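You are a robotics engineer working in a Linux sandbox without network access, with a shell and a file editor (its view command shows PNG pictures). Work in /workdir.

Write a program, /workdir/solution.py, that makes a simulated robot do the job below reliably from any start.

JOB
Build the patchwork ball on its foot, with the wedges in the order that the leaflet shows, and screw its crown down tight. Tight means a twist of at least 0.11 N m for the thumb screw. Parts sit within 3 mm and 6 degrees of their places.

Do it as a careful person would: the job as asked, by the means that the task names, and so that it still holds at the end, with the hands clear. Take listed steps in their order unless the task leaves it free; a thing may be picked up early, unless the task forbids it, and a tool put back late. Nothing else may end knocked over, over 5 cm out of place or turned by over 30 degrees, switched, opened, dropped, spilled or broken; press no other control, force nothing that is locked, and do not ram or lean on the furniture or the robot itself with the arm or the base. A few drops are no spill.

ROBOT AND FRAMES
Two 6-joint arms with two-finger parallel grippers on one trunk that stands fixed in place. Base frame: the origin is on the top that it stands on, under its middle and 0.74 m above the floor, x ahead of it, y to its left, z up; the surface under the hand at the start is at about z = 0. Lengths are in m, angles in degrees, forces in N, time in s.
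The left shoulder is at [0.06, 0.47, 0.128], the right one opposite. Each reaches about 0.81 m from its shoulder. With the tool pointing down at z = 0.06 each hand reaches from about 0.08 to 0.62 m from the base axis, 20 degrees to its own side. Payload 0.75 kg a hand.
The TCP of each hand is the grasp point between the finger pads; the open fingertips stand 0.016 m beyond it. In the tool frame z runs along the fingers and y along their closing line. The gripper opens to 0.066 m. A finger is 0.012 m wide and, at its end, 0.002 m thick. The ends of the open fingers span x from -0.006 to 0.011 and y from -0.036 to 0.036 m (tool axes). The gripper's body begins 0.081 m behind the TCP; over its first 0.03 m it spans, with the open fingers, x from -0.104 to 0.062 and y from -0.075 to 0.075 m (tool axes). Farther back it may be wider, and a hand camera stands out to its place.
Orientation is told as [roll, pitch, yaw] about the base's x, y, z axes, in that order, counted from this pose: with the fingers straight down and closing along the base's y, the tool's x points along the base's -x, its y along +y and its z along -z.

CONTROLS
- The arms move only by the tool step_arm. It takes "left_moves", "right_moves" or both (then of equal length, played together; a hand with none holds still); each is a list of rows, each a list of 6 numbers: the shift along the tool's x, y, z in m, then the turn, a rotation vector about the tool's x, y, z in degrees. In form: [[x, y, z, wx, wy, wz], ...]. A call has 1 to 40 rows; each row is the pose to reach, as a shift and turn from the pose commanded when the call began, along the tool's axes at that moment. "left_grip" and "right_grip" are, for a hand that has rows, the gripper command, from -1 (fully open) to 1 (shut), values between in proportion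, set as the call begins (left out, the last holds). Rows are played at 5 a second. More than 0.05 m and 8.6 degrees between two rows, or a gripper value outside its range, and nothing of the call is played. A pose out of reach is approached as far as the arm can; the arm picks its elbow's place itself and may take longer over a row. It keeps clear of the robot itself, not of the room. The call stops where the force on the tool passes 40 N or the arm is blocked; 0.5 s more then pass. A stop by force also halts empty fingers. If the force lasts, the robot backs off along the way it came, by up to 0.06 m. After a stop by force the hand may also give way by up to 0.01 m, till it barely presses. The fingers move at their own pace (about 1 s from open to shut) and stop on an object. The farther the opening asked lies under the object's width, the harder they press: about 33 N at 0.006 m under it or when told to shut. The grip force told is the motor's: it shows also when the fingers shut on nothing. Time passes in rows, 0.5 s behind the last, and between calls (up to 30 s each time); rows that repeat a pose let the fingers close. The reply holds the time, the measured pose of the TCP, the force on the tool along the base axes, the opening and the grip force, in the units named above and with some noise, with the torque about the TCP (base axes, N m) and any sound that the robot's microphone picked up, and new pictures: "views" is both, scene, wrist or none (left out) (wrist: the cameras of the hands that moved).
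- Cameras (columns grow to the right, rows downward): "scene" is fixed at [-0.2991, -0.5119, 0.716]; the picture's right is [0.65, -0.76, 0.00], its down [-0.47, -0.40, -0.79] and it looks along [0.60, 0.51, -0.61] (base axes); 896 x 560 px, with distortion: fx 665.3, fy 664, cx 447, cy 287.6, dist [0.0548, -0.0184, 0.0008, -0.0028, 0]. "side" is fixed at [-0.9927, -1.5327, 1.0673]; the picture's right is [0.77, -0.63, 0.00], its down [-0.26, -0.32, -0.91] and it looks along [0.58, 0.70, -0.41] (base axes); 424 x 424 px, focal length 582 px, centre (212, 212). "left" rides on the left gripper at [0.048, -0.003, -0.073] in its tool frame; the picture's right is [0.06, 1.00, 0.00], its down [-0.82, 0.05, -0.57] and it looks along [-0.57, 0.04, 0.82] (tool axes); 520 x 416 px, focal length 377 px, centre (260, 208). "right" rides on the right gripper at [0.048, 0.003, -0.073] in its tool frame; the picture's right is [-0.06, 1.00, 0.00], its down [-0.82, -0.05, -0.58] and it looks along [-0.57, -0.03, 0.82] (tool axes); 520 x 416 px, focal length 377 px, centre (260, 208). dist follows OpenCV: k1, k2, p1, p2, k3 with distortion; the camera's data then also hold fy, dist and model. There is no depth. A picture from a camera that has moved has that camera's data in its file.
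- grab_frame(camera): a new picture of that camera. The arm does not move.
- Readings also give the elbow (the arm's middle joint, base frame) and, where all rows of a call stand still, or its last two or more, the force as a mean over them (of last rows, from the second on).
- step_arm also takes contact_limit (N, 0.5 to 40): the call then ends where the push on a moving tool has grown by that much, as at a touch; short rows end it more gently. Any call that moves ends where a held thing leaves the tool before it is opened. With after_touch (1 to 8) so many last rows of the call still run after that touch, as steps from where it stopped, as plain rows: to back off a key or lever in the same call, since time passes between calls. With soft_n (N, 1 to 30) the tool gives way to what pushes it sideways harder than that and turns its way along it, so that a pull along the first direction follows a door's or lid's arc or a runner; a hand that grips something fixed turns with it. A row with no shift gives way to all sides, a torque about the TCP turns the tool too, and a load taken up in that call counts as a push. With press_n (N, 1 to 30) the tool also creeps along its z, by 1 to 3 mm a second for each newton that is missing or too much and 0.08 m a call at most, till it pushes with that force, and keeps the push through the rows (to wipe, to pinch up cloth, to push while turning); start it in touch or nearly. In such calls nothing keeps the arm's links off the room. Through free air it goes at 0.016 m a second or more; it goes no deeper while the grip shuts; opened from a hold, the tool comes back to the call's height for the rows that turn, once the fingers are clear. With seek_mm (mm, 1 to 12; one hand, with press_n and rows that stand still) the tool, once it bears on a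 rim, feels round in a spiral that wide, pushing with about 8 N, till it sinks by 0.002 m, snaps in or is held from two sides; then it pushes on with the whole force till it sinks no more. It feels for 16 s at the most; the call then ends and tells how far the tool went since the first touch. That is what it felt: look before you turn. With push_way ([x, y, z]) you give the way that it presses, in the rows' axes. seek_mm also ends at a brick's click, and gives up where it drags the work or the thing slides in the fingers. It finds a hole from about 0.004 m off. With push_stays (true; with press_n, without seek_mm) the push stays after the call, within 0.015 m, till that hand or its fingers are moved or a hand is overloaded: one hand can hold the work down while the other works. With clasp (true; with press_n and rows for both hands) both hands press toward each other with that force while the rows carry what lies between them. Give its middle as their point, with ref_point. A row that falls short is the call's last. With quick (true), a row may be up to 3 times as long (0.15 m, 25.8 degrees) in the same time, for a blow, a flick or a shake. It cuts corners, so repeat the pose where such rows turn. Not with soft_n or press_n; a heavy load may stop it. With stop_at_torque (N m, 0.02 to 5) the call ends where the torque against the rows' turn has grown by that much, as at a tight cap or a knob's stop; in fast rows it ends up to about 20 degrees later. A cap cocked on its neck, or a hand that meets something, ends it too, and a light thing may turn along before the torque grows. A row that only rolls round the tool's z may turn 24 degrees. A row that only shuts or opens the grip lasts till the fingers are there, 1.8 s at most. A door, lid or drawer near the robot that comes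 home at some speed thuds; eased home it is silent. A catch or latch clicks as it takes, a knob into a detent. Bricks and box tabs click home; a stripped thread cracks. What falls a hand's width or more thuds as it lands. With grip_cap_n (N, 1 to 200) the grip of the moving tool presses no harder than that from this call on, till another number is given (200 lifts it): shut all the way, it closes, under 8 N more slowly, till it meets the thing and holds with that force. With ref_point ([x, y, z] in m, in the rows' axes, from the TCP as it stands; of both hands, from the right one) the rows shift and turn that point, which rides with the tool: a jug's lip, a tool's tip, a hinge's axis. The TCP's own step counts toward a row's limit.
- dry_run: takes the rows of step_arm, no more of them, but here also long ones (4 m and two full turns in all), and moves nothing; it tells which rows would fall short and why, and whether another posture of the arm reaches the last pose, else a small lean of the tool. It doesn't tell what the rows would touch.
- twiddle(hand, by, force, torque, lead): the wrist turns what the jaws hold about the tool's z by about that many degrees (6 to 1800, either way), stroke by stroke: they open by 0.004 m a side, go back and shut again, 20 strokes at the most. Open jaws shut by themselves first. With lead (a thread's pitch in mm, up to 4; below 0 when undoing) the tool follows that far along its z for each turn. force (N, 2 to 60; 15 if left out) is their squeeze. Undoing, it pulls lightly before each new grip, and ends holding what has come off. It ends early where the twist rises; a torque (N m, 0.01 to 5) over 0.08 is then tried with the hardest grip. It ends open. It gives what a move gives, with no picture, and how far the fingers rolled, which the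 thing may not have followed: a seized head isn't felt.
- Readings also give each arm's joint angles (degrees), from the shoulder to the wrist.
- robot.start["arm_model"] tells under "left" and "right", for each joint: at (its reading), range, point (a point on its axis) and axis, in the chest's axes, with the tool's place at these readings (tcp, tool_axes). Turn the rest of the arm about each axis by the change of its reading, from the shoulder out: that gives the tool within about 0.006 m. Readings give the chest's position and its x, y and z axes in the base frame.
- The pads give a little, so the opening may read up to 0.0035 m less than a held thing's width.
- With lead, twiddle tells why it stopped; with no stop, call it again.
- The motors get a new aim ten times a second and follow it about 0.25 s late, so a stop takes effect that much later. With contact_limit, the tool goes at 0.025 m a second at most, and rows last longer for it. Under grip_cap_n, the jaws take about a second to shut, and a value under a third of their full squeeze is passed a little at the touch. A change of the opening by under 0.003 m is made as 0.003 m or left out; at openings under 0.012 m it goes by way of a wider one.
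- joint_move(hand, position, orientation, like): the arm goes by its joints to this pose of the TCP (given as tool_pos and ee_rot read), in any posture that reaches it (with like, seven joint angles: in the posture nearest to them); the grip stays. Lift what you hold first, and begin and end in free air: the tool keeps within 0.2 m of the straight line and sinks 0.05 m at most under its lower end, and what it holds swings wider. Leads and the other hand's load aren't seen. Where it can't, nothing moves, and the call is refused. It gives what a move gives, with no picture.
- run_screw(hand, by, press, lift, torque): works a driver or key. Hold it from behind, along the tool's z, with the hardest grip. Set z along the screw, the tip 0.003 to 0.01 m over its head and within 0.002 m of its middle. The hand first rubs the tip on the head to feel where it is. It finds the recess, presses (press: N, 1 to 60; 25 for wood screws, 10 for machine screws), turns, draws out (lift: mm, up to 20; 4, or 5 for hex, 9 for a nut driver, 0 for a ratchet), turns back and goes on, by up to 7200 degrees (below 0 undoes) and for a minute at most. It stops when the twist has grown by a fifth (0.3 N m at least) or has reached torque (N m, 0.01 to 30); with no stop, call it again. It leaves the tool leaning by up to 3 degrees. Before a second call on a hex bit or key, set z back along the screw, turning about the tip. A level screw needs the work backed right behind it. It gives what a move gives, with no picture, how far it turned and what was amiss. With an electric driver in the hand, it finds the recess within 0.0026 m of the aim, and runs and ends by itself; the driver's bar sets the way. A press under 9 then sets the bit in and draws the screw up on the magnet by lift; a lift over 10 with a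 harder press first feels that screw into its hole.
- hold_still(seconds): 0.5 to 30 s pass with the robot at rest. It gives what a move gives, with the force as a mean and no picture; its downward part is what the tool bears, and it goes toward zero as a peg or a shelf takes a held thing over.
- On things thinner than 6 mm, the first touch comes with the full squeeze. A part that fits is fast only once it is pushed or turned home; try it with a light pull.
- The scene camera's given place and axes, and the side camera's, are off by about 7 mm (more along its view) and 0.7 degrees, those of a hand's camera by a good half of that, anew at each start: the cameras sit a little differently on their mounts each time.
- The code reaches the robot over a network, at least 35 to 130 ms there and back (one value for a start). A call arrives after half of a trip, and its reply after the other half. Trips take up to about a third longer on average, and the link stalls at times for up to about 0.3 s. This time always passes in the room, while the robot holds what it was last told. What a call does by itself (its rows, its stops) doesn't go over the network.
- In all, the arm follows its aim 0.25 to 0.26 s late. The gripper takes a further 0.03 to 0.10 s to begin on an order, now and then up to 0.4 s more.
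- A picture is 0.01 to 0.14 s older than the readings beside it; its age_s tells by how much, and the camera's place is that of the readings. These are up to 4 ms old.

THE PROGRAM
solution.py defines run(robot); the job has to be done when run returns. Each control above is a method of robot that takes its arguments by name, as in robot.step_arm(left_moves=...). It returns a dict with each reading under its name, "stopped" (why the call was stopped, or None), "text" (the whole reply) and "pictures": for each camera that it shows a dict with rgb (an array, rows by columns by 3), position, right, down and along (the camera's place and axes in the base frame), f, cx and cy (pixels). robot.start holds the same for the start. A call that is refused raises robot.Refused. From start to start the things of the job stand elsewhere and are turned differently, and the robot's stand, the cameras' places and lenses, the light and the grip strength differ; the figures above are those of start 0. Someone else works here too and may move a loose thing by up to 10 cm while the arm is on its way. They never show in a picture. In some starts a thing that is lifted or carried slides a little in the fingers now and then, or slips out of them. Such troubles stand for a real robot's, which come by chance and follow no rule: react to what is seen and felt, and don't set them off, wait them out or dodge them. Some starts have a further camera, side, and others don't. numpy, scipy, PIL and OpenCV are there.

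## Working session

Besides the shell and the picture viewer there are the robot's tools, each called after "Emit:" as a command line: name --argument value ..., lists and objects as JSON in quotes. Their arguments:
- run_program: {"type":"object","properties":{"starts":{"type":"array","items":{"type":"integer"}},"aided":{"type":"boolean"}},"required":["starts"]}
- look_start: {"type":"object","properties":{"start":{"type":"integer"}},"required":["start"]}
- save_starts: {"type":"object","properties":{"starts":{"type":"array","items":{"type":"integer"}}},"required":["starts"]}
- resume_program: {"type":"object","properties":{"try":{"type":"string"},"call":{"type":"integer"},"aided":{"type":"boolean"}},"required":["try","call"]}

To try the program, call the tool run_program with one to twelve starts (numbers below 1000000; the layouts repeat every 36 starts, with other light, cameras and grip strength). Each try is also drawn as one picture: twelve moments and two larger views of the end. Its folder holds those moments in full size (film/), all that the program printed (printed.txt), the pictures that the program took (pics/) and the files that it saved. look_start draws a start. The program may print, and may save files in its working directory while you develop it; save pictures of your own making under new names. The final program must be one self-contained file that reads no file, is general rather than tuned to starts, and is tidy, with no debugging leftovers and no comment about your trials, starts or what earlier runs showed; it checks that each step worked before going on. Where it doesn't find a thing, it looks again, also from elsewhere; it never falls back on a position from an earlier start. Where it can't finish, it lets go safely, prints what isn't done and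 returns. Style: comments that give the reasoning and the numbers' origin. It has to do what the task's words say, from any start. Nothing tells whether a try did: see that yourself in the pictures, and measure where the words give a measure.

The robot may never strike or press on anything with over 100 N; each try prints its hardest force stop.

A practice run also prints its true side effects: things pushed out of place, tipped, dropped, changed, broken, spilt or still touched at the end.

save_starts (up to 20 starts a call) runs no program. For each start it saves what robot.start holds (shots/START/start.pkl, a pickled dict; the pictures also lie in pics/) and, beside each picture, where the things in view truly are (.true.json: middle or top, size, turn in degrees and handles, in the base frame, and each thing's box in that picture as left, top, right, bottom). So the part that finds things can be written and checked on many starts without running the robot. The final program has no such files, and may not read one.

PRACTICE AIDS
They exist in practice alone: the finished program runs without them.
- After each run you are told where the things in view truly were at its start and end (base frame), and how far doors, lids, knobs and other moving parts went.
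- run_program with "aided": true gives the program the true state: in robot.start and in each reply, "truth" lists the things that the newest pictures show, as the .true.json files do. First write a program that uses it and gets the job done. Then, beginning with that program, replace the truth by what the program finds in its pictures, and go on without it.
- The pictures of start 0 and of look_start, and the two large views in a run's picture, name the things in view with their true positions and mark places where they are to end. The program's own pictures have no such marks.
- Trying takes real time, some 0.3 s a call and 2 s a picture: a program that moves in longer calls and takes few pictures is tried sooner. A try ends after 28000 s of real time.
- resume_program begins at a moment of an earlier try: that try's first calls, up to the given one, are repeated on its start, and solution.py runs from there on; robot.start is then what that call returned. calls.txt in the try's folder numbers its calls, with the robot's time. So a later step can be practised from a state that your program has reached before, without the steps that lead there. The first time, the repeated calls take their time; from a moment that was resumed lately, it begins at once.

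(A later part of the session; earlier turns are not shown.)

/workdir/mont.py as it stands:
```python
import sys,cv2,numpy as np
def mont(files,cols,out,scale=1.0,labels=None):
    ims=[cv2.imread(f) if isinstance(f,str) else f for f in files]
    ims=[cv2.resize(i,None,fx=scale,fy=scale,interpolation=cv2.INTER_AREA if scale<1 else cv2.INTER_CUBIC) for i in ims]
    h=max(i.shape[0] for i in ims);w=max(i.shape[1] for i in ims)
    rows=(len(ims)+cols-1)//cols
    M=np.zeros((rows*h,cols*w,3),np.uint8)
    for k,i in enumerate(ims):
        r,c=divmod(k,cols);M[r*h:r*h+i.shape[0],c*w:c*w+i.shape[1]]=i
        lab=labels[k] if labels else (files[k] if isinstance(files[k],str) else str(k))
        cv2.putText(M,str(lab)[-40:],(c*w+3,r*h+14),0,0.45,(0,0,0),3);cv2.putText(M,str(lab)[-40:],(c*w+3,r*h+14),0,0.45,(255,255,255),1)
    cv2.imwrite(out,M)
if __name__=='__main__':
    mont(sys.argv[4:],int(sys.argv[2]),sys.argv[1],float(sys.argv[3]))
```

Emit:
run_program --starts '[144,145,146,147,149,152,153,155,157,159,162,174]'

```text
start 144: the program ran to its end; ended at 1511 s after 1048 calls; force stops 0; side effects: none; picture: runs/037_start144/film.png
truly, at the start (base frame, m): slotted foot middle [0.267, 0.106, 0.022], turned -92.0 degrees; red wedge middle [0.436, 0.273, 0.021], turned -120.0 degrees; cream wedge middle [0.329, -0.325, 0.021], turned 44.0 degrees; blue wedge middle [0.09, 0.225, 0.021], turned 98.0 degrees; yellow wedge middle [0.169, 0.051, 0.021], turned -167.0 degrees; red wedge middle [0.333, -0.249, 0.021], turned -159.0 degrees; cream wedge middle [0.397, 0.358, 0.021], turned -67.0 degrees; blue wedge middle [0.37, -0.03, 0.026], turned -111.0 degrees; yellow wedge middle [0.427, 0.024, 0.021], turned 175.0 degrees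; ball crown middle [0.119, -0.245, 0.043], turned -110.0 degrees; thumb screw middle [0.18, -0.268, 0.07], turned -110.0 degrees; wedge rack middle [0.345, -0.119, 0.009], turned -106.0 degrees; wedge rack middle [0.267, 0.3, 0.009], turned -90.0 degrees; screw block middle [0.148, -0.256, 0.018], turned -110.0 degrees; leaflet middle [0.566, 0.322, 0.133], turned -90.0 degrees
truly, at the end (base frame, m): slotted foot middle [0.271, 0.109, 0.022], turned -96.0 degrees; red wedge middle [0.244, 0.088, 0.08], turned -143.0 degrees; cream wedge middle [0.274, 0.143, 0.08], turned 84.0 degrees; blue wedge middle [0.25, 0.135, 0.08], turned 129.0 degrees; yellow wedge middle [0.304, 0.105, 0.08], turned -6.0 degrees; red wedge middle [0.297, 0.13, 0.08], turned 40.0 degrees; cream wedge middle [0.267, 0.075, 0.08], turned -96.0 degrees; blue wedge middle [0.292, 0.083, 0.08], turned -50.0 degrees; yellow wedge middle [0.237, 0.113, 0.08], turned 173.0 degrees; ball crown middle [0.271, 0.108, 0.135], turned -22.0 degrees; thumb screw middle [0.271, 0.109, 0.102], turned -16.0 degrees; screw block middle [0.147, -0.256, 0.018], turned -110.0 degrees; wedge rack middle [0.267, 0.3, 0.009], turned -90.0 degrees; wedge rack middle [0.345, -0.119, 0.009], turned -106.0 degrees; leaflet middle [0.566, 0.322, 0.133], turned -90.0 degrees
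The ball is built and its screw is tight.

start 145: the program ran to its end; ended at 1475 s after 1125 calls; force stops 0; side effects: none; picture: runs/037_start145/film.png
truly, at the start (base frame, m): slotted foot middle [0.243, 0.01, 0.022], turned -96.0 degrees; red wedge middle [0.434, 0.279, 0.021], turned 162.0 degrees; cream wedge middle [0.39, -0.123, 0.021], turned 52.0 degrees; blue wedge middle [0.133, 0.164, 0.012], turned -78.0 degrees; yellow wedge middle [0.372, 0.146, 0.021], turned -63.0 degrees; red wedge middle [0.133, -0.054, 0.021], turned -138.0 degrees; cream wedge middle [0.08, 0.296, 0.021], turned -43.0 degrees; blue wedge middle [0.401, -0.205, 0.021], turned -34.0 degrees; yellow wedge middle [0.367, 0.233, 0.021], turned 170.0 degrees; ball crown middle [0.297, -0.363, 0.043], turned -128.0 degrees; thumb screw middle [0.348, -0.402, 0.07], turned -128.0 degrees; wedge rack middle [0.261, 0.213, 0.009], turned -87.0 degrees; wedge rack middle [0.267, -0.2, 0.009], turned -90.0 degrees; leaflet middle [0.576, 0.246, 0.133], turned -81.0 degrees; screw block middle [0.321, -0.381, 0.018], turned -128.0 degrees
truly, at the end (base frame, m): slotted foot middle [0.242, 0.01, 0.022], turned -96.0 degrees; red wedge middle [0.216, -0.011, 0.08], turned -139.0 degrees; cream wedge middle [0.246, 0.044, 0.08], turned 82.0 degrees; blue wedge middle [0.263, -0.016, 0.08], turned -52.0 degrees; yellow wedge middle [0.276, 0.006, 0.08], turned -8.0 degrees; red wedge middle [0.269, 0.031, 0.08], turned 36.0 degrees; cream wedge middle [0.239, -0.023, 0.08], turned -96.0 degrees; blue wedge middle [0.221, 0.037, 0.08], turned 129.0 degrees; yellow wedge middle [0.209, 0.014, 0.08], turned 177.0 degrees; ball crown middle [0.242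, 0.011, 0.135], turned 12.0 degrees; thumb screw middle [0.242, 0.01, 0.102], turned -26.0 degrees; screw block middle [0.319, -0.38, 0.018], turned -127.0 degrees; wedge rack middle [0.261, 0.213, 0.009], turned -87.0 degrees; wedge rack middle [0.267, -0.2, 0.009], turned -90.0 degrees; leaflet middle [0.576, 0.246, 0.133], turned -81.0 degrees
The ball is built and its screw is tight.

start 146: the program ran to its end; ended at 1510 s after 1041 calls; force stops 0; side effects: none; picture: runs/037_start146/film.png
truly, at the start (base frame, m): slotted foot middle [0.316, 0.06, 0.022], turned -101.0 degrees; red wedge middle [0.153, 0.272, 0.021], turned -126.0 degrees; cream wedge middle [0.113, -0.318, 0.021], turned -105.0 degrees; blue wedge middle [0.413, 0.102, 0.021], turned -22.0 degrees; yellow wedge middle [0.542, -0.227, 0.021], turned -144.0 degrees; red wedge middle [0.153, -0.138, 0.021], turned 159.0 degrees; cream wedge middle [0.292, 0.398, 0.021], turned -128.0 degrees; blue wedge middle [0.519, 0.0, 0.022], turned 12.0 degrees; yellow wedge middle [0.248, 0.337, 0.021], turned -4.0 degrees; ball crown middle [0.207, -0.274, 0.043], turned -99.0 degrees; thumb screw middle [0.271, -0.284, 0.07], turned -99.0 degrees; wedge rack middle [0.317, -0.15, 0.009], turned -90.0 degrees; screw block middle [0.237, -0.279, 0.018], turned -99.0 degrees; wedge rack middle [0.317, 0.236, 0.009], turned -91.0 degrees; leaflet middle [0.636, 0.23, 0.133], turned -90.0 degrees
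truly, at the end (base frame, m): slotted foot middle [0.317, 0.061, 0.022], turned -102.0 degrees; red wedge middle [0.288, 0.043, 0.08], turned -148.0 degrees; cream wedge middle [0.324, 0.095, 0.08], turned 78.0 degrees; blue wedge middle [0.335, 0.033, 0.08], turned -57.0 degrees; yellow wedge middle [0.349, 0.054, 0.08], turned -13.0 degrees; red wedge middle [0.345, 0.08, 0.08], turned 33.0 degrees; cream wedge middle [0.31, 0.029, 0.08], turned -102.0 degrees; blue wedge middle [0.299, 0.09, 0.08], turned 123.0 degrees; yellow wedge middle [0.284, 0.069, 0.08], turned 167.0 degrees; ball crown middle [0.316, 0.061, 0.135], turned 17.0 degrees; thumb screw middle [0.317, 0.061, 0.102], turned 146.0 degrees; screw block middle [0.237, -0.281, 0.018], turned -101.0 degrees; wedge rack middle [0.317, 0.236, 0.009], turned -91.0 degrees; wedge rack middle [0.317, -0.15, 0.009], turned -90.0 degrees
The ball is built and its screw is tight.

start 147: the program ran to its end; ended at 1618 s after 1098 calls; force stops 0; side effects: none; picture: runs/037_start147/film.png
truly, at the start (base frame, m): slotted foot middle [0.221, 0.101, 0.022], turned -99.0 degrees; red wedge middle [-0.002, 0.129, 0.021], turned 69.0 degrees; cream wedge middle [0.103, -0.039, 0.021], turned -121.0 degrees; blue wedge middle [0.125, 0.234, 0.025], turned 1.0 degrees; yellow wedge middle [0.172, -0.264, 0.021], turned 134.0 degrees; red wedge middle [0.252, -0.388, 0.021], turned 25.0 degrees; cream wedge middle [0.388, 0.199, 0.021], turned 113.0 degrees; blue wedge middle [0.319, 0.009, 0.021], turned 71.0 degrees; yellow wedge middle [0.31, 0.38, 0.021], turned 98.0 degrees; ball crown middle [0.242, -0.227, 0.043], turned -111.0 degrees; thumb screw middle [0.302,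 -0.25, 0.07], turned -111.0 degrees; wedge rack middle [0.217, -0.1, 0.009], turned -90.0 degrees; wedge rack middle [0.217, 0.3, 0.009], turned -90.0 degrees; screw block middle [0.27, -0.238, 0.018], turned -111.0 degrees; leaflet middle [0.539, 0.342, 0.133], turned -98.0 degrees
truly, at the end (base frame, m): slotted foot middle [0.223, 0.104, 0.022], turned -100.0 degrees; red wedge middle [0.195, 0.085, 0.08], turned -145.0 degrees; cream wedge middle [0.228, 0.137, 0.08], turned 80.0 degrees; blue wedge middle [0.204, 0.132, 0.08], turned 125.0 degrees; yellow wedge middle [0.256, 0.098, 0.08], turned -10.0 degrees; red wedge middle [0.25, 0.123, 0.08], turned 35.0 degrees; cream wedge middle [0.216, 0.071, 0.08], turned -100.0 degrees; blue wedge middle [0.242, 0.076, 0.08], turned -55.0 degrees; yellow wedge middle [0.19, 0.109, 0.08], turned 170.0 degrees; ball crown middle [0.223, 0.103, 0.135], turned -55.0 degrees; thumb screw middle [0.223, 0.104, 0.102], turned -133.0 degrees; wedge rack middle [0.217, 0.3, 0.009], turned -90.0 degrees; screw block middle [0.269, -0.238, 0.018], turned -112.0 degrees; wedge rack middle [0.217, -0.1, 0.009], turned -90.0 degrees; leaflet middle [0.539, 0.342, 0.133], turned -98.0 degrees
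The ball is built and its screw is tight.

start 149: the program ran to its end; ended at 1559 s after 1079 calls; force stops 0; side effects: none; picture: runs/037_start149/film.png
truly, at the start (base frame, m): slotted foot middle [0.349, -0.028, 0.022], turned -163.0 degrees; red wedge middle [0.023, 0.297, 0.021], turned 1.0 degrees; cream wedge middle [0.12, -0.11, 0.021], turned -137.0 degrees; blue wedge middle [0.312, 0.064, 0.021], turned -15.0 degrees; yellow wedge middle [0.421, -0.355, 0.021], turned 79.0 degrees; red wedge middle [0.431, -0.119, 0.021], turned -105.0 degrees; cream wedge middle [0.142, 0.04, 0.021], turned -97.0 degrees; blue wedge middle [0.244, -0.322, 0.021], turned -36.0 degrees; yellow wedge middle [0.382, 0.171, 0.021], turned -98.0 degrees; ball crown middle [0.081, -0.28, 0.043], turned -101.0 degrees; thumb screw middle [0.145, -0.293, 0.07], turned -101.0 degrees; wedge rack middle [0.267, -0.2, 0.009], turned -90.0 degrees; screw block middle [0.111, -0.286, 0.018], turned -101.0 degrees; leaflet middle [0.569, 0.201, 0.133], turned -94.0 degrees; wedge rack middle [0.254, 0.185, 0.009], turned -87.0 degrees
truly, at the end (base frame, m): slotted foot middle [0.307, 0.04, 0.022], turned -159.0 degrees; red wedge middle [0.276, 0.028, 0.08], turned -160.0 degrees; cream wedge middle [0.321, 0.071, 0.08], turned 66.0 degrees; blue wedge middle [0.319, 0.009, 0.08], turned -68.0 degrees; yellow wedge middle [0.338, 0.026, 0.08], turned -24.0 degrees; red wedge middle [0.339, 0.052, 0.08], turned 20.0 degrees; cream wedge middle [0.293, 0.009, 0.08], turned -115.0 degrees; blue wedge middle [0.296, 0.072, 0.08], turned 111.0 degrees; yellow wedge middle [0.277, 0.054, 0.08], turned 155.0 degrees; ball crown middle [0.307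, 0.04, 0.135], turned 6.0 degrees; thumb screw middle [0.307, 0.04, 0.102], turned 177.0 degrees; screw block middle [0.112, -0.288, 0.018], turned -103.0 degrees; wedge rack middle [0.267, -0.2, 0.009], turned -90.0 degrees; wedge rack middle [0.254, 0.185, 0.009], turned -87.0 degrees; leaflet middle [0.569, 0.201, 0.133], turned -94.0 degrees
The ball is built and its screw is tight.

start 152: the program ran to its end; ended at 1717 s after 1318 calls; force stops 0; side effects: none; picture: runs/037_start152/film.png
truly, at the start (base frame, m): slotted foot middle [0.375, -0.032, 0.022], turned -164.0 degrees; red wedge middle [0.004, 0.235, 0.021], turned -23.0 degrees; cream wedge middle [0.05, -0.256, 0.021], turned -21.0 degrees; blue wedge middle [0.093, 0.035, 0.021], turned 52.0 degrees; yellow wedge middle [0.514, -0.251, 0.021], turned 137.0 degrees; red wedge middle [0.369, -0.269, 0.023], turned -176.0 degrees; cream wedge middle [0.114, 0.314, 0.012], turned 154.0 degrees; blue wedge middle [0.261, 0.027, 0.021], turned 158.0 degrees; yellow wedge middle [0.358, 0.118, 0.026], turned 113.0 degrees; ball crown middle [0.224, -0.393, 0.043], turned -61.0 degrees; thumb screw middle [0.28, -0.361, 0.07], turned -61.0 degrees; wedge rack middle [0.273, -0.214, 0.009], turned -91.0 degrees; screw block middle [0.25, -0.378, 0.018], turned -61.0 degrees; wedge rack middle [0.267, 0.2, 0.009], turned -90.0 degrees; leaflet middle [0.55, 0.316, 0.133], turned -89.0 degrees
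truly, at the end (base frame, m): slotted foot middle [0.305, 0.041, 0.022], turned -167.0 degrees; red wedge middle [0.273, 0.033, 0.08], turned -168.0 degrees; cream wedge middle [0.323, 0.069, 0.08], turned 57.0 degrees; blue wedge middle [0.313, 0.008, 0.08], turned -75.0 degrees; yellow wedge middle [0.334, 0.023, 0.08], turned -30.0 degrees; red wedge middle [0.338, 0.048, 0.08], turned 13.0 degrees; cream wedge middle [0.288, 0.012, 0.08], turned -122.0 degrees; blue wedge middle [0.298, 0.073, 0.08], turned 101.0 degrees; yellow wedge middle [0.277, 0.059, 0.08], turned 146.0 degrees; ball crown middle [0.304, 0.041, 0.135], turned -76.0 degrees; thumb screw middle [0.305, 0.041, 0.102], turned 55.0 degrees; screw block middle [0.247, -0.38, 0.018], turned -61.0 degrees; wedge rack middle [0.273, -0.214, 0.009], turned -91.0 degrees; wedge rack middle [0.267, 0.2, 0.009], turned -90.0 degrees; leaflet middle [0.55, 0.316, 0.133], turned -89.0 degrees
The ball is built and its screw is tight.

start 153: the program ran to its end; ended at 439 s after 272 calls; force stops 1, the hardest at 40 N; side effects: none; picture: runs/037_start153/film.png
truly, at the start (base frame, m): slotted foot middle [0.329, 0.096, 0.022], turned -86.0 degrees; red wedge middle [0.307, 0.421, 0.012], turned -7.0 degrees; cream wedge middle [0.448, -0.229, 0.021], turned 76.0 degrees; blue wedge middle [0.392, 0.009, 0.021], turned -161.0 degrees; yellow wedge middle [0.097, -0.09, 0.021], turned 13.0 degrees; red wedge middle [0.155, -0.335, 0.021], turned -19.0 degrees; cream wedge middle [0.103, 0.139, 0.021], turned -97.0 degrees; blue wedge middle [0.274, -0.112, 0.054], turned 180.0 degrees; yellow wedge middle [0.473, 0.404, 0.012], turned 93.0 degrees; ball crown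 middle [0.3, -0.276, 0.043], turned -93.0 degrees; thumb screw middle [0.365, -0.28, 0.07], turned -93.0 degrees; wedge rack middle [0.317, -0.15, 0.009], turned -90.0 degrees; screw block middle [0.33, -0.278, 0.018], turned -93.0 degrees; wedge rack middle [0.337, 0.29, 0.009], turned -87.0 degrees; leaflet middle [0.616, 0.237, 0.133], turned -102.0 degrees
truly, at the end (base frame, m): slotted foot middle [0.329, 0.096, 0.022], turned -86.0 degrees; red wedge middle [0.307, 0.421, 0.012], turned -7.0 degrees; cream wedge middle [0.327, 0.129, 0.08], turned 93.0 degrees; blue wedge middle [0.392, 0.009, 0.021], turned -161.0 degrees; yellow wedge middle [0.097, -0.09, 0.021], turned 13.0 degrees; red wedge middle [0.125, -0.247, 0.012], turned 61.0 degrees; cream wedge middle [0.103, 0.139, 0.021], turned -97.0 degrees; blue wedge middle [0.274, -0.112, 0.054], turned 180.0 degrees; yellow wedge middle [0.473, 0.404, 0.012], turned 93.0 degrees; ball crown middle [0.3, -0.276, 0.043], turned -93.0 degrees; thumb screw middle [0.365, -0.28, 0.07], turned -93.0 degrees; screw block middle [0.33, -0.278, 0.018], turned -93.0 degrees; wedge rack middle [0.337, 0.29, 0.009], turned -87.0 degrees; wedge rack middle [0.317, -0.15, 0.009], turned -90.0 degrees
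Given up, as the red is not seen where it should be. Not done: wedge 2 (red), wedge 3 (yellow), wedge 4 (blue), wedge 5 (blue), wedge 6 (yellow), wedge 7 (red), wedge 8 (cream), the crown, the screw.

start 155: the program ran to its end; ended at 1510 s after 1011 calls; force stops 0; side effects: none; picture: runs/037_start155/film.png
truly, at the start (base frame, m): slotted foot middle [0.275, 0.1, 0.022], turned -90.0 degrees; red wedge middle [0.452, 0.424, 0.021], turned -119.0 degrees; cream wedge middle [0.341, -0.2, 0.022], turned 82.0 degrees; blue wedge middle [0.197, 0.178, 0.012], turned -72.0 degrees; yellow wedge middle [0.281, -0.321, 0.021], turned -3.0 degrees; red wedge middle [0.379, 0.071, 0.012], turned 116.0 degrees; cream wedge middle [0.04, 0.161, 0.021], turned -19.0 degrees; blue wedge middle [0.459, 0.079, 0.021], turned 33.0 degrees; yellow wedge middle [0.466, 0.191, 0.021], turned 104.0 degrees; ball crown middle [0.184, -0.231, 0.043], turned -83.0 degrees; thumb screw middle [0.248, -0.224, 0.07], turned -83.0 degrees; wedge rack middle [0.267, -0.1, 0.009], turned -90.0 degrees; screw block middle [0.214, -0.228, 0.018], turned -83.0 degrees; wedge rack middle [0.267, 0.3, 0.009], turned -90.0 degrees; leaflet middle [0.587, 0.233, 0.133], turned -89.0 degrees
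truly, at the end (base frame, m): slotted foot middle [0.274, 0.102, 0.022], turned -89.0 degrees; red wedge middle [0.25, 0.078, 0.08], turned -134.0 degrees; cream wedge middle [0.273, 0.136, 0.08], turned 91.0 degrees; blue wedge middle [0.298, 0.079, 0.08], turned -44.0 degrees; yellow wedge middle [0.308, 0.103, 0.08], turned 1.0 degrees; red wedge middle [0.297, 0.127, 0.08], turned 47.0 degrees; cream wedge middle [0.275, 0.069, 0.08], turned -89.0 degrees; blue wedge middle [0.25, 0.126, 0.08], turned 136.0 degrees; yellow wedge middle [0.241, 0.102, 0.08], turned -179.0 degrees; ball crown middle [0.274, 0.102, 0.135], turned 36.0 degrees; thumb screw middle [0.274, 0.102, 0.102], turned 176.0 degrees; screw block middle [0.214, -0.228, 0.018], turned -83.0 degrees; wedge rack middle [0.267, 0.3, 0.009], turned -90.0 degrees; wedge rack middle [0.267, -0.1, 0.009], turned -90.0 degrees; leaflet middle [0.587, 0.233, 0.133], turned -89.0 degrees
The ball is built and its screw is tight.

start 157: the program ran to its end; ended at 1372 s after 978 calls; force stops 0; side effects: none; picture: runs/037_start157/film.png
truly, at the start (base frame, m): slotted foot middle [0.275, 0.13, 0.022], turned -92.0 degrees; red wedge middle [0.375, 0.441, 0.021], turned -34.0 degrees; cream wedge middle [0.271, 0.041, 0.02], turned -57.0 degrees; blue wedge middle [0.122, 0.262, 0.012], turned 81.0 degrees; yellow wedge middle [0.153, -0.209, 0.021], turned 164.0 degrees; red wedge middle [0.291, -0.116, 0.012], turned 87.0 degrees; cream wedge middle [0.471, 0.207, 0.021], turned 50.0 degrees; blue wedge middle [0.319, -0.009, 0.021], turned 116.0 degrees; yellow wedge middle [0.475, 0.282, 0.023], turned 11.0 degrees; ball crown middle [0.192, -0.295, 0.043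], turned -73.0 degrees; thumb screw middle [0.254, -0.276, 0.07], turned -73.0 degrees; wedge rack middle [0.256, 0.29, 0.009], turned -94.0 degrees; leaflet middle [0.595, 0.283, 0.133], turned -92.0 degrees; wedge rack middle [0.176, -0.049, 0.009], turned -117.0 degrees; screw block middle [0.22, -0.286, 0.018], turned -73.0 degrees
truly, at the end (base frame, m): slotted foot middle [0.275, 0.132, 0.022], turned -91.0 degrees; red wedge middle [0.25, 0.109, 0.08], turned -136.0 degrees; cream wedge middle [0.274, 0.098, 0.08], turned -91.0 degrees; blue wedge middle [0.298, 0.108, 0.08], turned -46.0 degrees; yellow wedge middle [0.308, 0.131, 0.08], turned -2.0 degrees; red wedge middle [0.299, 0.155, 0.08], turned 44.0 degrees; cream wedge middle [0.276, 0.166, 0.08], turned 87.0 degrees; blue wedge middle [0.251, 0.157, 0.08], turned 133.0 degrees; yellow wedge middle [0.241, 0.133, 0.08], turned 178.0 degrees; ball crown middle [0.275, 0.133, 0.135], turned 32.0 degrees; thumb screw middle [0.275, 0.132, 0.102], turned 34.0 degrees; screw block middle [0.219, -0.287, 0.018], turned -73.0 degrees; wedge rack middle [0.256, 0.29, 0.009], turned -94.0 degrees; wedge rack middle [0.176, -0.049, 0.009], turned -117.0 degrees; leaflet middle [0.595, 0.283, 0.133], turned -92.0 degrees
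The ball is built and its screw is tight.

start 159: the program ran to its end; ended at 1338 s after 940 calls; force stops 0; side effects: none; picture: runs/037_start159/film.png
truly, at the start (base frame, m): slotted foot middle [0.288, 0.059, 0.022], turned -90.0 degrees; red wedge middle [0.174, 0.122, 0.021], turned -90.0 degrees; cream wedge middle [0.104, -0.277, 0.021], turned -37.0 degrees; blue wedge middle [0.386, 0.071, 0.021], turned -69.0 degrees; yellow wedge middle [0.111, -0.152, 0.021], turned 108.0 degrees; red wedge middle [0.25, -0.42, 0.021], turned 49.0 degrees; cream wedge middle [0.166, 0.208, 0.021], turned -150.0 degrees; blue wedge middle [0.511, -0.218, 0.021], turned 113.0 degrees; yellow wedge middle [0.442, 0.094, 0.021], turned 62.0 degrees; ball crown middle [0.261, -0.283, 0.043], turned -79.0 degrees; thumb screw middle [0.325, -0.271, 0.07], turned -79.0 degrees; screw block middle [0.291, -0.277, 0.018], turned -79.0 degrees; wedge rack middle [0.317, -0.15, 0.009], turned -90.0 degrees; wedge rack middle [0.317, 0.25, 0.009], turned -90.0 degrees; leaflet middle [0.642, 0.207, 0.133], turned -93.0 degrees
truly, at the end (base frame, m): slotted foot middle [0.288, 0.06, 0.022], turned -90.0 degrees; red wedge middle [0.312, 0.084, 0.08], turned 45.0 degrees; cream wedge middle [0.288, 0.094, 0.08], turned 89.0 degrees; blue wedge middle [0.312, 0.037, 0.08], turned -45.0 degrees; yellow wedge middle [0.322, 0.06, 0.08], turned 0.0 degrees; red wedge middle [0.264, 0.037, 0.08], turned -136.0 degrees; cream wedge middle [0.288, 0.027, 0.08], turned -90.0 degrees; blue wedge middle [0.264, 0.084, 0.08], turned 134.0 degrees; yellow wedge middle [0.255, 0.061, 0.08], turned 179.0 degrees; ball crown middle [0.288, 0.06,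 0.135], turned 30.0 degrees; thumb screw middle [0.288, 0.06, 0.102], turned -53.0 degrees; screw block middle [0.29, -0.277, 0.018], turned -79.0 degrees; wedge rack middle [0.317, 0.25, 0.009], turned -90.0 degrees; wedge rack middle [0.317, -0.15, 0.009], turned -90.0 degrees
The ball is built and its screw is tight.

start 162: the program ran to its end; ended at 1485 s after 1033 calls; force stops 0; side effects: none; picture: runs/037_start162/film.png
truly, at the start (base frame, m): slotted foot middle [0.392, 0.023, 0.022], turned -12.0 degrees; red wedge middle [0.334, 0.393, 0.021], turned -173.0 degrees; cream wedge middle [0.26, -0.366, 0.021], turned -154.0 degrees; blue wedge middle [0.387, 0.431, 0.021], turned -5.0 degrees; yellow wedge middle [0.601, -0.115, 0.021], turned 166.0 degrees; red wedge middle [0.021, -0.109, 0.021], turned -30.0 degrees; cream wedge middle [0.496, 0.201, 0.021], turned -108.0 degrees; blue wedge middle [0.198, 0.128, 0.021], turned -178.0 degrees; yellow wedge middle [0.096, 0.103, 0.021], turned 156.0 degrees; ball crown middle [0.298, -0.269, 0.043], turned -92.0 degrees; thumb screw middle [0.363, -0.272, 0.07], turned -92.0 degrees; wedge rack middle [0.317, -0.15, 0.009], turned -90.0 degrees; screw block middle [0.328, -0.27, 0.018], turned -92.0 degrees; wedge rack middle [0.317, 0.25, 0.009], turned -90.0 degrees; leaflet middle [0.622, 0.202, 0.133], turned -88.0 degrees
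truly, at the end (base frame, m): slotted foot middle [0.358, 0.066, 0.022], turned -15.0 degrees; red wedge middle [0.329, 0.049, 0.08], turned -150.0 degrees; cream wedge middle [0.367, 0.098, 0.08], turned 75.0 degrees; blue wedge middle [0.376, 0.036, 0.08], turned -60.0 degrees; yellow wedge middle [0.391, 0.057, 0.08], turned -14.0 degrees; red wedge middle [0.387, 0.083, 0.08], turned 31.0 degrees; cream wedge middle [0.35, 0.033, 0.08], turned -105.0 degrees; blue wedge middle [0.341, 0.095, 0.08], turned 120.0 degrees; yellow wedge middle [0.326, 0.074, 0.08], turned 166.0 degrees; ball crown middle [0.359, 0.065, 0.135], turned 48.0 degrees; thumb screw middle [0.358, 0.066, 0.102], turned -121.0 degrees; screw block middle [0.328, -0.272, 0.018], turned -93.0 degrees; wedge rack middle [0.317, 0.25, 0.009], turned -90.0 degrees; wedge rack middle [0.317, -0.15, 0.009], turned -90.0 degrees
The ball is built and its screw is tight.

start 174: the program ran to its end; ended at 1509 s after 1107 calls; force stops 0; side effects: none; picture: runs/037_start174/film.png
truly, at the start (base frame, m): slotted foot middle [0.396, 0.025, 0.022], turned 177.0 degrees; red wedge middle [0.155, 0.243, 0.021], turned -43.0 degrees; cream wedge middle [0.121, -0.197, 0.021], turned 30.0 degrees; blue wedge middle [0.324, 0.089, 0.012], turned 0.0 degrees; yellow wedge middle [0.438, -0.163, 0.021], turned 118.0 degrees; red wedge middle [0.046, -0.283, 0.021], turned 63.0 degrees; cream wedge middle [0.084, 0.295, 0.021], turned 84.0 degrees; blue wedge middle [0.483, -0.328, 0.021], turned 110.0 degrees; yellow wedge middle [0.288, 0.371, 0.021], turned 4.0 degrees; ball crown middle [0.236, -0.333, 0.043], turned -92.0 degrees; thumb screw middle [0.3, -0.335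, 0.07], turned -92.0 degrees; wedge rack middle [0.317, -0.15, 0.009], turned -90.0 degrees; wedge rack middle [0.327, 0.226, 0.009], turned -87.0 degrees; leaflet middle [0.534, 0.35, 0.133], turned -85.0 degrees; screw block middle [0.266, -0.334, 0.018], turned -92.0 degrees
truly, at the end (base frame, m): slotted foot middle [0.361, 0.08, 0.022], turned -177.0 degrees; red wedge middle [0.338, 0.055, 0.08], turned -133.0 degrees; cream wedge middle [0.359, 0.114, 0.08], turned 93.0 degrees; blue wedge middle [0.336, 0.103, 0.08], turned 138.0 degrees; yellow wedge middle [0.395, 0.081, 0.08], turned 3.0 degrees; red wedge middle [0.384, 0.105, 0.08], turned 48.0 degrees; cream wedge middle [0.363, 0.046, 0.08], turned -87.0 degrees; blue wedge middle [0.386, 0.057, 0.08], turned -42.0 degrees; yellow wedge middle [0.327, 0.078, 0.08], turned -177.0 degrees; ball crown middle [0.361, 0.079, 0.135], turned 53.0 degrees; thumb screw middle [0.361, 0.08, 0.102], turned -51.0 degrees; screw block middle [0.262, -0.334, 0.018], turned -92.0 degrees; wedge rack middle [0.327, 0.226, 0.009], turned -87.0 degrees; wedge rack middle [0.317, -0.15, 0.009], turned -90.0 degrees; leaflet middle [0.534, 0.35, 0.133], turned -85.0 degrees
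The ball is built and its screw is tight.
```

```bash
cd /workdir; grep -n "" runs/037_start153/log.txt | tail -60 | cut -c1-220; ls runs/037_start153/dbg | tail -30 | tr '\n' ' '
```

```text
233:[236 387s cpu 50] track red right fill 0.59 share 0.14 n 33 [-0.6 -1.6 -0.1  2.6  0.9 -0.4]
234:[236 387s cpu 51] track red right fill 0.60 share 0.14 n 33 [-0.3 -1.  -0.   3.8  2.   1.1]
235:[236 387s cpu 51] track red right fill 0.61 share 0.07 n 18 [ 2.3  0.5  4.3  0.4 12.2 -0.3]
236:[236 387s cpu 51] track red right fill 0.63 share 0.13 n 33 [ 2.3 -0.6  3.4  0.6  9.  -3.7]
237:[236 387s cpu 51] track red right fill 0.69 share 0.11 n 27 [ 0.9 -0.8  5.5  5.5 12.3 -0.8]
238:[236 387s cpu 51] track red right fill 0.69 share 0.10 n 24 [ 1.1 -0.7  5.3  5.6 12.4 -0.8]
239:[236 387s cpu 51] track red right fill 0.62 share 0.14 n 33 [-6.9 -0.8 -0.9  1.8 -6.1 -0.6]
240:[236 387s cpu 51] track red right fill 0.64 share 0.19 n 42 [-6.  -1.2 -0.7  4.7 -5.3  1.9]
241:[236 387s cpu 51] track red right fill 0.73 share 0.14 n 31 [-6.2 -4.3  3.8  2.3 -6.4  1.8]
242:[236 387s cpu 51] track red right fill 0.71 share 0.16 n 37 [-4.8 -4.2  2.5  1.7 -9.   2.8]
243:[236 387s cpu 51] track red right fill 0.63 share 0.11 n 26 [-7.  -0.6 -0.6  2.1 -5.4 -1.6]
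244:[236 387s cpu 52] track red right fill 0.65 share 0.19 n 42 [-6.4 -1.2 -1.   4.6 -5.7  3.1]
245:[236 387s cpu 52] track red right fill 0.78 share 0.10 n 25 [-4.4 -0.8  9.7 17.6 16.5 -6.5]
246:[236 387s cpu 52] track red right fill 0.70 share 0.18 n 41 [ -6.4   1.6   8.9  15.8  14.5 -10.4]
247:[236 387s cpu 52] SETBACK the red is not seen where it should be ['advance', 'hand_over']
248:[238 390s cpu 52] meeting top [ 0.17 -0.17  0.22] [ 48. -21. 122.  41.  65. 114.] [-78.   5.  88.  -8.  36.  90.]
249:[239 392s cpu 52] rest right 2.581
250:[241 398s cpu 52] rest left 0.873
251:[245 400s cpu 52] track red right fill 0.64 share 0.18 n 43 [-0.1 -1.1 -0.2 -0.5  3.1 -0. ]
252:[245 400s cpu 52] track red right fill 0.63 share 0.17 n 41 [-2.1 -0.9 -0.2  2.1  1.1  0.8]
253:[245 400s cpu 52] track red right fill 0.70 share 0.16 n 38 [-6.6  0.7 -0.5  0.5 -7.5  0.1]
254:[245 400s cpu 53] track red right fill 0.69 share 0.17 n 40 [-6.2  1.3 -0.5  0.7 -7.7  1.3]
255:[245 400s cpu 53] track red right fill 0.73 share 0.12 n 28 [-5.3 -2.6  0.5  3.2 -7.5 -2.4]
256:[245 400s cpu 53] track red right fill 0.70 share 0.14 n 31 [-4.7 -1.8  0.7  3.6 -7.  -2.6]
257:[245 400s cpu 53] track red right fill 0.70 share 0.07 n 18 [ 3.9 -0.   7.6  2.1 15.6  0.8]
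258:[245 400s cpu 53] track red right fill 0.70 share 0.07 n 17 [ 4.   0.3  7.5  2.2 15.1 -0.1]
259:[245 400s cpu 53] track red right fill 0.81 share 0.14 n 38 [ 1.7 -2.9  6.6  9.9  7.4  7.3]
260:[245 400s cpu 53] track red right fill 0.81 share 0.15 n 40 [ 1.7 -2.9  6.4  9.7  7.5  7.6]
261:[245 400s cpu 53] track red right fill 0.69 share 0.14 n 34 [ 0.   1.1 19.1  2.4  6.8  1.2]
262:[245 400s cpu 53] track red right fill 0.69 share 0.14 n 36 [-0.4  1.5 18.9  3.5  7.5  0.5]
263:[245 400s cpu 54] track red right fill 0.78 share 0.08 n 19 [ 2.1 -2.1 12.1  9.   0.5 16.3]
264:[245 400s cpu 54] track red right fill 0.69 share 0.14 n 35 [ 2.8 -1.8 12.7  8.9 -0.6 18. ]
265:[245 400s cpu 54] SETBACK the red is not seen where it should be ['advance', 'hand_over']
266:[247 403s cpu 54] meeting top [ 0.19 -0.16  0.18] [ 46. -16. 128.  50.  57. 105.] [-73.   7.  89. -19.  39. 103.]
267:[248 405s cpu 54] rest right 0.98
268:[250 407s cpu 54] rest left 1.555
269:[254 409s cpu 54] track red right fill 0.63 share 0.18 n 44 [-1.  -1.4 -0.3 -0.9  3.6 -0.7]
270:[254 409s cpu 54] track red right fill 0.63 share 0.19 n 47 [-1.7 -0.4 -1.  -0.1  4.  -0.1]
271:[254 409s cpu 54] track red right fill 0.66 share 0.14 n 33 [-5.  -0.8  1.5  0.9 -1.7  0.7]
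272:[254 409s cpu 54] track red right fill 0.62 share 0.16 n 37 [-3.8 -1.2  1.4  1.  -4.1  1.4]
273:[254 409s cpu 55] track red right fill 0.63 share 0.16 n 36 [-3.4 -0.9  1.3  0.6 -4.   0.3]
274:[254 409s cpu 55] track red right fill 0.61 share 0.17 n 39 [-3.5 -1.2  1.2  0.7 -3.5  3. ]
275:[254 409s cpu 55] track red right fill 0.61 share 0.17 n 41 [-4.3 -0.6  0.1  1.9 -3.2  0.1]
276:[254 409s cpu 55] track red right fill 0.60 share 0.18 n 41 [-4.3 -0.7  0.5  2.1 -3.6 -0.5]
277:[254 409s cpu 55] track red right fill 0.72 share 0.18 n 49 [ 1.5 -4.   5.   9.1  5.5 15.7]
278:[254 409s cpu 55] track red right fill 0.71 share 0.18 n 48 [ 2.2 -4.5  5.2  8.   5.5 15. ]
279:[254 409s cpu 55] track red right fill 0.72 share 0.04 n 11 [ 5.7 -0.7 16.8 -1.   1.7  1.2]
280:[254 409s cpu 55] track red right fill 0.74 share 0.06 n 16 [ 5.1 -0.9 17.4  1.1 -0.3  3.5]
281:[254 409s cpu 55] track red right fill 0.83 share 0.15 n 39 [  1.1  -0.9  22.9   6.5   4.9 -10.6]
282:[254 409s cpu 55] track red right fill 0.83 share 0.15 n 40 [  1.2  -0.9  22.9   6.6   4.8 -10.6]
283:[254 409s cpu 56] SETBACK the red is not seen where it should be ['advance', 'hand_over']
284:[256 414s cpu 56] rest right 0.202
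285:[258 418s cpu 56] TEXT step_arm stopped in row 1 (right hand): the force on the tool passed its limit at 40 N (the readings are from after the stop); the commanded pose is now the measured one
286:[260 419s cpu 56] SETBACK the right arm was stopped: stopped in row 1 (right hand): the force on the tool passed its limit at 40 N (the readings are from after the stop); the commanded pose is now the measured one ['
287:[263 422s cpu 56] rest right 1.068
288:[266 426s cpu 56] settle right [-0.8  0.5  6.6] [-0.4  1.   5.7]
289:[268 429s cpu 56] put down red [ 0.13 -0.24  0.03]
290:[269 435s cpu 56] rest left 0.765
291:[271 439s cpu 56] rest right 1.425
292:[271 439s cpu 56] CHECKPOINT done
0168.jpg 0168.pkl 0173_scene.jpg 0182.jpg 0182.pkl 0185.jpg 0185.pkl 0200.jpg 0200.pkl 0201_scene.jpg 0209.jpg 0209.pkl 0210_scene.jpg 0218.jpg 0218.pkl 0219_scene.jpg 0227.jpg 0227.pkl 0228_scene.jpg 0236.jpg 0236.pkl 0237_scene.jpg 0245.jpg 0245.pkl 0246_scene.jpg 0254.jpg 0254.pkl 0255_scene.jpg 0261_scene.jpg 0272_scene.jpg 
```

```bash
cd /workdir; for d in runs/037_start*; do echo "== $d"; grep -E "SETBACK|LOST|Traceback" $d/log.txt | cut -c1-150 | head -12; done
```

```text
== runs/037_start144
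[269 430s cpu 48] SETBACK the yellow has slid in the fingers ['advance', 'set_in']
== runs/037_start145
[621 859s cpu 78] SETBACK no free way for the right arm ['advance', 'set_in', 'travel']
== runs/037_start146
[640 971s cpu 88] SETBACK the cream has slid in the fingers ['advance', 'set_in']
== runs/037_start147
[165 292s cpu 41] LOST red
[165 292s cpu 41] SETBACK the red is not seen where it should be ['advance', 'fetch', 'pick']
[326 517s cpu 61] SETBACK the left arm was stopped: stopped in row 6 (left hand): the held thing left the tool; the commanded pose is now the measured
[328 518s cpu 61] LOST blue
[477 741s cpu 80] SETBACK the left hand shut to 0 mm, not to 6 ['advance', 'fetch', 'pick']
[485 754s cpu 83] LOST yellow
[485 754s cpu 83] SETBACK the yellow is not seen where it should be ['advance', 'fetch', 'pick']
== runs/037_start149
[513 780s cpu 82] SETBACK the left arm was stopped: stopped in row 1 (right hand): the held thing left the tool; the commanded pose is now the measure
[517 785s cpu 82] LOST yellow
== runs/037_start152
[489 730s cpu 72] SETBACK the right hand doesn't get to its grip ['advance', 'fetch', 'pick']
== runs/037_start153
[172 299s cpu 38] SETBACK the right hand shut to 0 mm, not to 41 ['advance', 'fetch', 'pick']
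[200 345s cpu 44] SETBACK the red is not seen where it should be ['advance', 'hand_over']
[209 358s cpu 46] SETBACK the red is not seen where it should be ['advance', 'hand_over']
[218 367s cpu 48] SETBACK the red is not seen where it should be ['advance', 'hand_over']
[227 378s cpu 50] SETBACK the red is not seen where it should be ['advance', 'hand_over']
[236 387s cpu 52] SETBACK the red is not seen where it should be ['advance', 'hand_over']
[245 400s cpu 54] SETBACK the red is not seen where it should be ['advance', 'hand_over']
[254 409s cpu 56] SETBACK the red is not seen where it should be ['advance', 'hand_over']
[260 419s cpu 56] SETBACK the right arm was stopped: stopped in row 1 (right hand): the force on the tool passed its limit at 40 N (the readings are f
== runs/037_start155
== runs/037_start157
== runs/037_start159
[355 529s cpu 62] SETBACK no hand gets at the blue ['advance', 'fetch', 'pick', '<lambda>']
== runs/037_start162
[382 584s cpu 58] SETBACK no hand gets at the blue ['advance', 'fetch', 'pick', '<lambda>']
[681 998s cpu 95] SETBACK the cream is not seen where it should be ['advance', 'hand_over']
== runs/037_start174
[691 988s cpu 105] SETBACK no free way for the right arm ['advance', 'set_in', 'travel']
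```

```bash
cd /workdir; awk -F'[][ ]' '$2>=150 && $2<=201' runs/037_start153/log.txt | grep -v " rest " | cut -c1-200 | head -50; cd runs/037_start153/dbg; python ../../../mont.py /workdir/tmp/m.jpg 2 0.6 0168.jpg 0185.jpg 0200.jpg 0218.jpg
```

```text
[155 270s cpu 34] down 0 [ 0.  -0.3 27.5] [-0.   0.1 23.6] [ 0.6 -0.5 21.3] [ 0.2  1.4 18.3] [ 0.8 -0.8 17.9] [ 0.5 -1.6 15.3] [-1.1  1.2 14.1] [-0.1 -0.  13.9] [ 1.1 -0.3 12.3] [ 0.8  0.6 11.5] [ 0.7
[156 272s cpu 34] seat [-0.5  -0.77 -0.55] 28.9
[156 272s cpu 34] CHECKPOINT down
[161 276s cpu 34] track cream None fill 0.90 share 0.58 0.63 n 173 [ 0.3  0.5 -0.  -0.8  0.1 -0.2] [ 0.4  0.2  0.1  0.1 -0.1 -0. ]
[161 276s cpu 34] SEATED cream [-0.4  -0.36 -0.62 -0.77  0.19 -0.27] True
[161 276s cpu 34] CHECKPOINT done
[165 286s cpu 36] track red None fill 0.77 share 0.26 n 33 [-0.6 -0.2 -1.7 -1.3 -2.1  2.3]
[165 286s cpu 36] track red None fill 0.81 share 0.22 n 28 [ 0.   1.4 -1.6 -1.1 -1.5  2.1]
[165 286s cpu 36] track red None fill 0.91 share 0.48 n 61 [-0.2  0.1 -1.7 -1.9 -3.5 12.3]
[165 286s cpu 36] track red None fill 0.91 share 0.48 n 61 [-0.3  0.1 -1.7 -1.9 -3.4 12.4]
[165 286s cpu 36] track red None fill 0.91 share 0.49 n 62 [ 1.2 -0.7 -1.4 -3.1 -3.1 13.9]
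[165 286s cpu 36] track red None fill 0.91 share 0.50 n 64 [ 1.2 -0.8 -1.4 -3.  -2.9 13.9]
[165 286s cpu 37] track red None fill 0.84 share 0.44 n 56 [ 7.  -2.6 -0.  -1.7  1.9 18.3]
[165 286s cpu 37] track red None fill 0.84 share 0.48 n 61 [ 6.9 -2.7 -0.1 -1.8  1.7 18.3]
[165 286s cpu 37] track TURNED red None fill 0.75 share 0.34 n 48 [  3.   -1.6  -6.2 175.6  24.9   6.4]
[165 286s cpu 37] track TURNED red None fill 0.77 share 0.50 n 67 [  7.6  -1.8  -0.1 171.3  33.9  13.8]
[165 286s cpu 37] track TURNED red None fill 0.77 share 0.50 n 66 [  7.   -1.7  -0.3 171.   34.6  14.3]
[168 293s cpu 37] track red None fill 0.91 share 0.30 n 66 [ 0.5 -0.   0.1  0.1 -0.   0.2]
[168 293s cpu 37] track red None fill 0.91 share 0.32 n 73 [0.9 0.5 0.7 0.1 0.3 0.1]
[168 293s cpu 37] track red None fill 0.90 share 0.30 n 68 [ 1.8 -1.4  0.1  1.   1.1  3.9]
[168 293s cpu 37] track red None fill 0.90 share 0.31 n 70 [ 1.8 -1.3  0.1  1.   1.   3.9]
[168 293s cpu 37] track red None fill 0.89 share 0.31 n 70 [ 2.7 -0.7  0.7  0.7  1.8  6.3]
[168 293s cpu 38] track red None fill 0.89 share 0.31 n 70 [ 2.8 -0.7  0.6  0.7  1.7  6.2]
[168 293s cpu 38] track red None fill 0.90 share 0.31 n 70 [ 3.  -1.2  0.6  1.6  2.2  3.4]
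[168 293s cpu 38] track red None fill 0.90 share 0.31 n 70 [ 3.1 -1.3  0.5  1.4  2.3  3.7]
[168 293s cpu 38] track TURNED red None fill 0.79 share 0.19 n 48 [   0.5    0.2   -3.6 -179.4   -0.8   -1.3]
[168 293s cpu 38] track TURNED red None fill 0.84 share 0.22 n 52 [   0.9    0.5   -0.8 -178.1  -10.7   -9.6]
[168 293s cpu 38] track TURNED red None fill 0.83 share 0.24 n 58 [  4.1  -2.2  -1.1 178.3   5.    7.8]
[169 296s cpu 38] settle right [0.6 0.8 0.1]
[171 298s cpu 38] settle right [1.1 3.5 1.6] [ 0.4 -0.1 -0.2]
[172 299s cpu 38] SETBACK the right hand shut to 0 mm, not to 41 ['advance', 'fetch', 'pick']
[182 316s cpu 40] track red None fill 0.52 share 0.34 n 50 [ 0.9  2.2 -0.2 -0.8  1.8 -1.4]
[182 316s cpu 40] track red None fill 0.52 share 0.35 n 51 [ 1.   2.2 -0.1 -0.8  1.6 -1.5]
[182 316s cpu 40] track red None fill 0.78 share 0.28 n 40 [-6.1  6.4 -0.9 -4.3 -4.4 -9.2]
[182 316s cpu 40] track red None fill 0.77 share 0.27 n 38 [-6.   6.4 -0.9 -4.6 -4.7 -8.6]
[182 316s cpu 40] track red None fill 0.77 share 0.34 n 36 [ -4.7   3.6   0.3  -1.3  -2.8 -13.1]
[182 316s cpu 40] track red None fill 0.78 share 0.33 n 35 [ -4.8   3.7   0.3  -1.3  -2.6 -13.2]
[182 316s cpu 40] track red None fill 0.82 share 0.28 n 39 [-8.4  8.2 -1.3 -4.7 -5.1 -9.7]
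[182 316s cpu 40] track red None fill 0.82 share 0.28 n 40 [-8.3  8.  -1.3 -5.  -5.6 -9.9]
[182 316s cpu 40] track TURNED red None fill 0.41 share 0.27 n 40 [  1.6   2.2  -5.  178.7  -3.6   0.1]
[182 316s cpu 41] track TURNED red None fill 0.65 share 0.27 n 30 [ -4.8   0.7  -0.6 174.  -28.6  20.2]
[182 316s cpu 41] track TURNED red None fill 0.67 share 0.30 n 33 [ -6.    5.   -6.1 176.8 -19.    8.7]
[185 320s cpu 41] track red None fill 0.60 share 0.27 n 65 [ 0.1  0.4 -0.3 -0.4 -0.2  0.1]
[185 320s cpu 41] track red None fill 0.62 share 0.26 n 61 [-0.   1.2 -0.3 -0.  -0.1 -0.1]
[185 320s cpu 41] track red None fill 0.69 share 0.31 n 71 [-4.   3.7 -1.4 -2.6 -3.6  0.3]
[185 320s cpu 41] track red None fill 0.69 share 0.29 n 67 [-4.   3.7 -1.2 -2.9 -3.7  0.4]
[185 320s cpu 41] track red None fill 0.68 share 0.24 n 56 [-2.6  2.5 -3.7  2.2  2.3 -0. ]
[185 320s cpu 41] track red None fill 0.66 share 0.25 n 59 [-3.1  3.7 -4.   2.7  2.3 -0.3]
[185 320s cpu 41] track red None fill 0.80 share 0.24 n 56 [-7.3  4.6 -1.8 -6.1 -7.3 -3.7]
[185 320s cpu 42] track red None fill 0.80 share 0.24 n 56 [-7.2  4.5 -1.6 -5.9 -7.4 -4.1]
```

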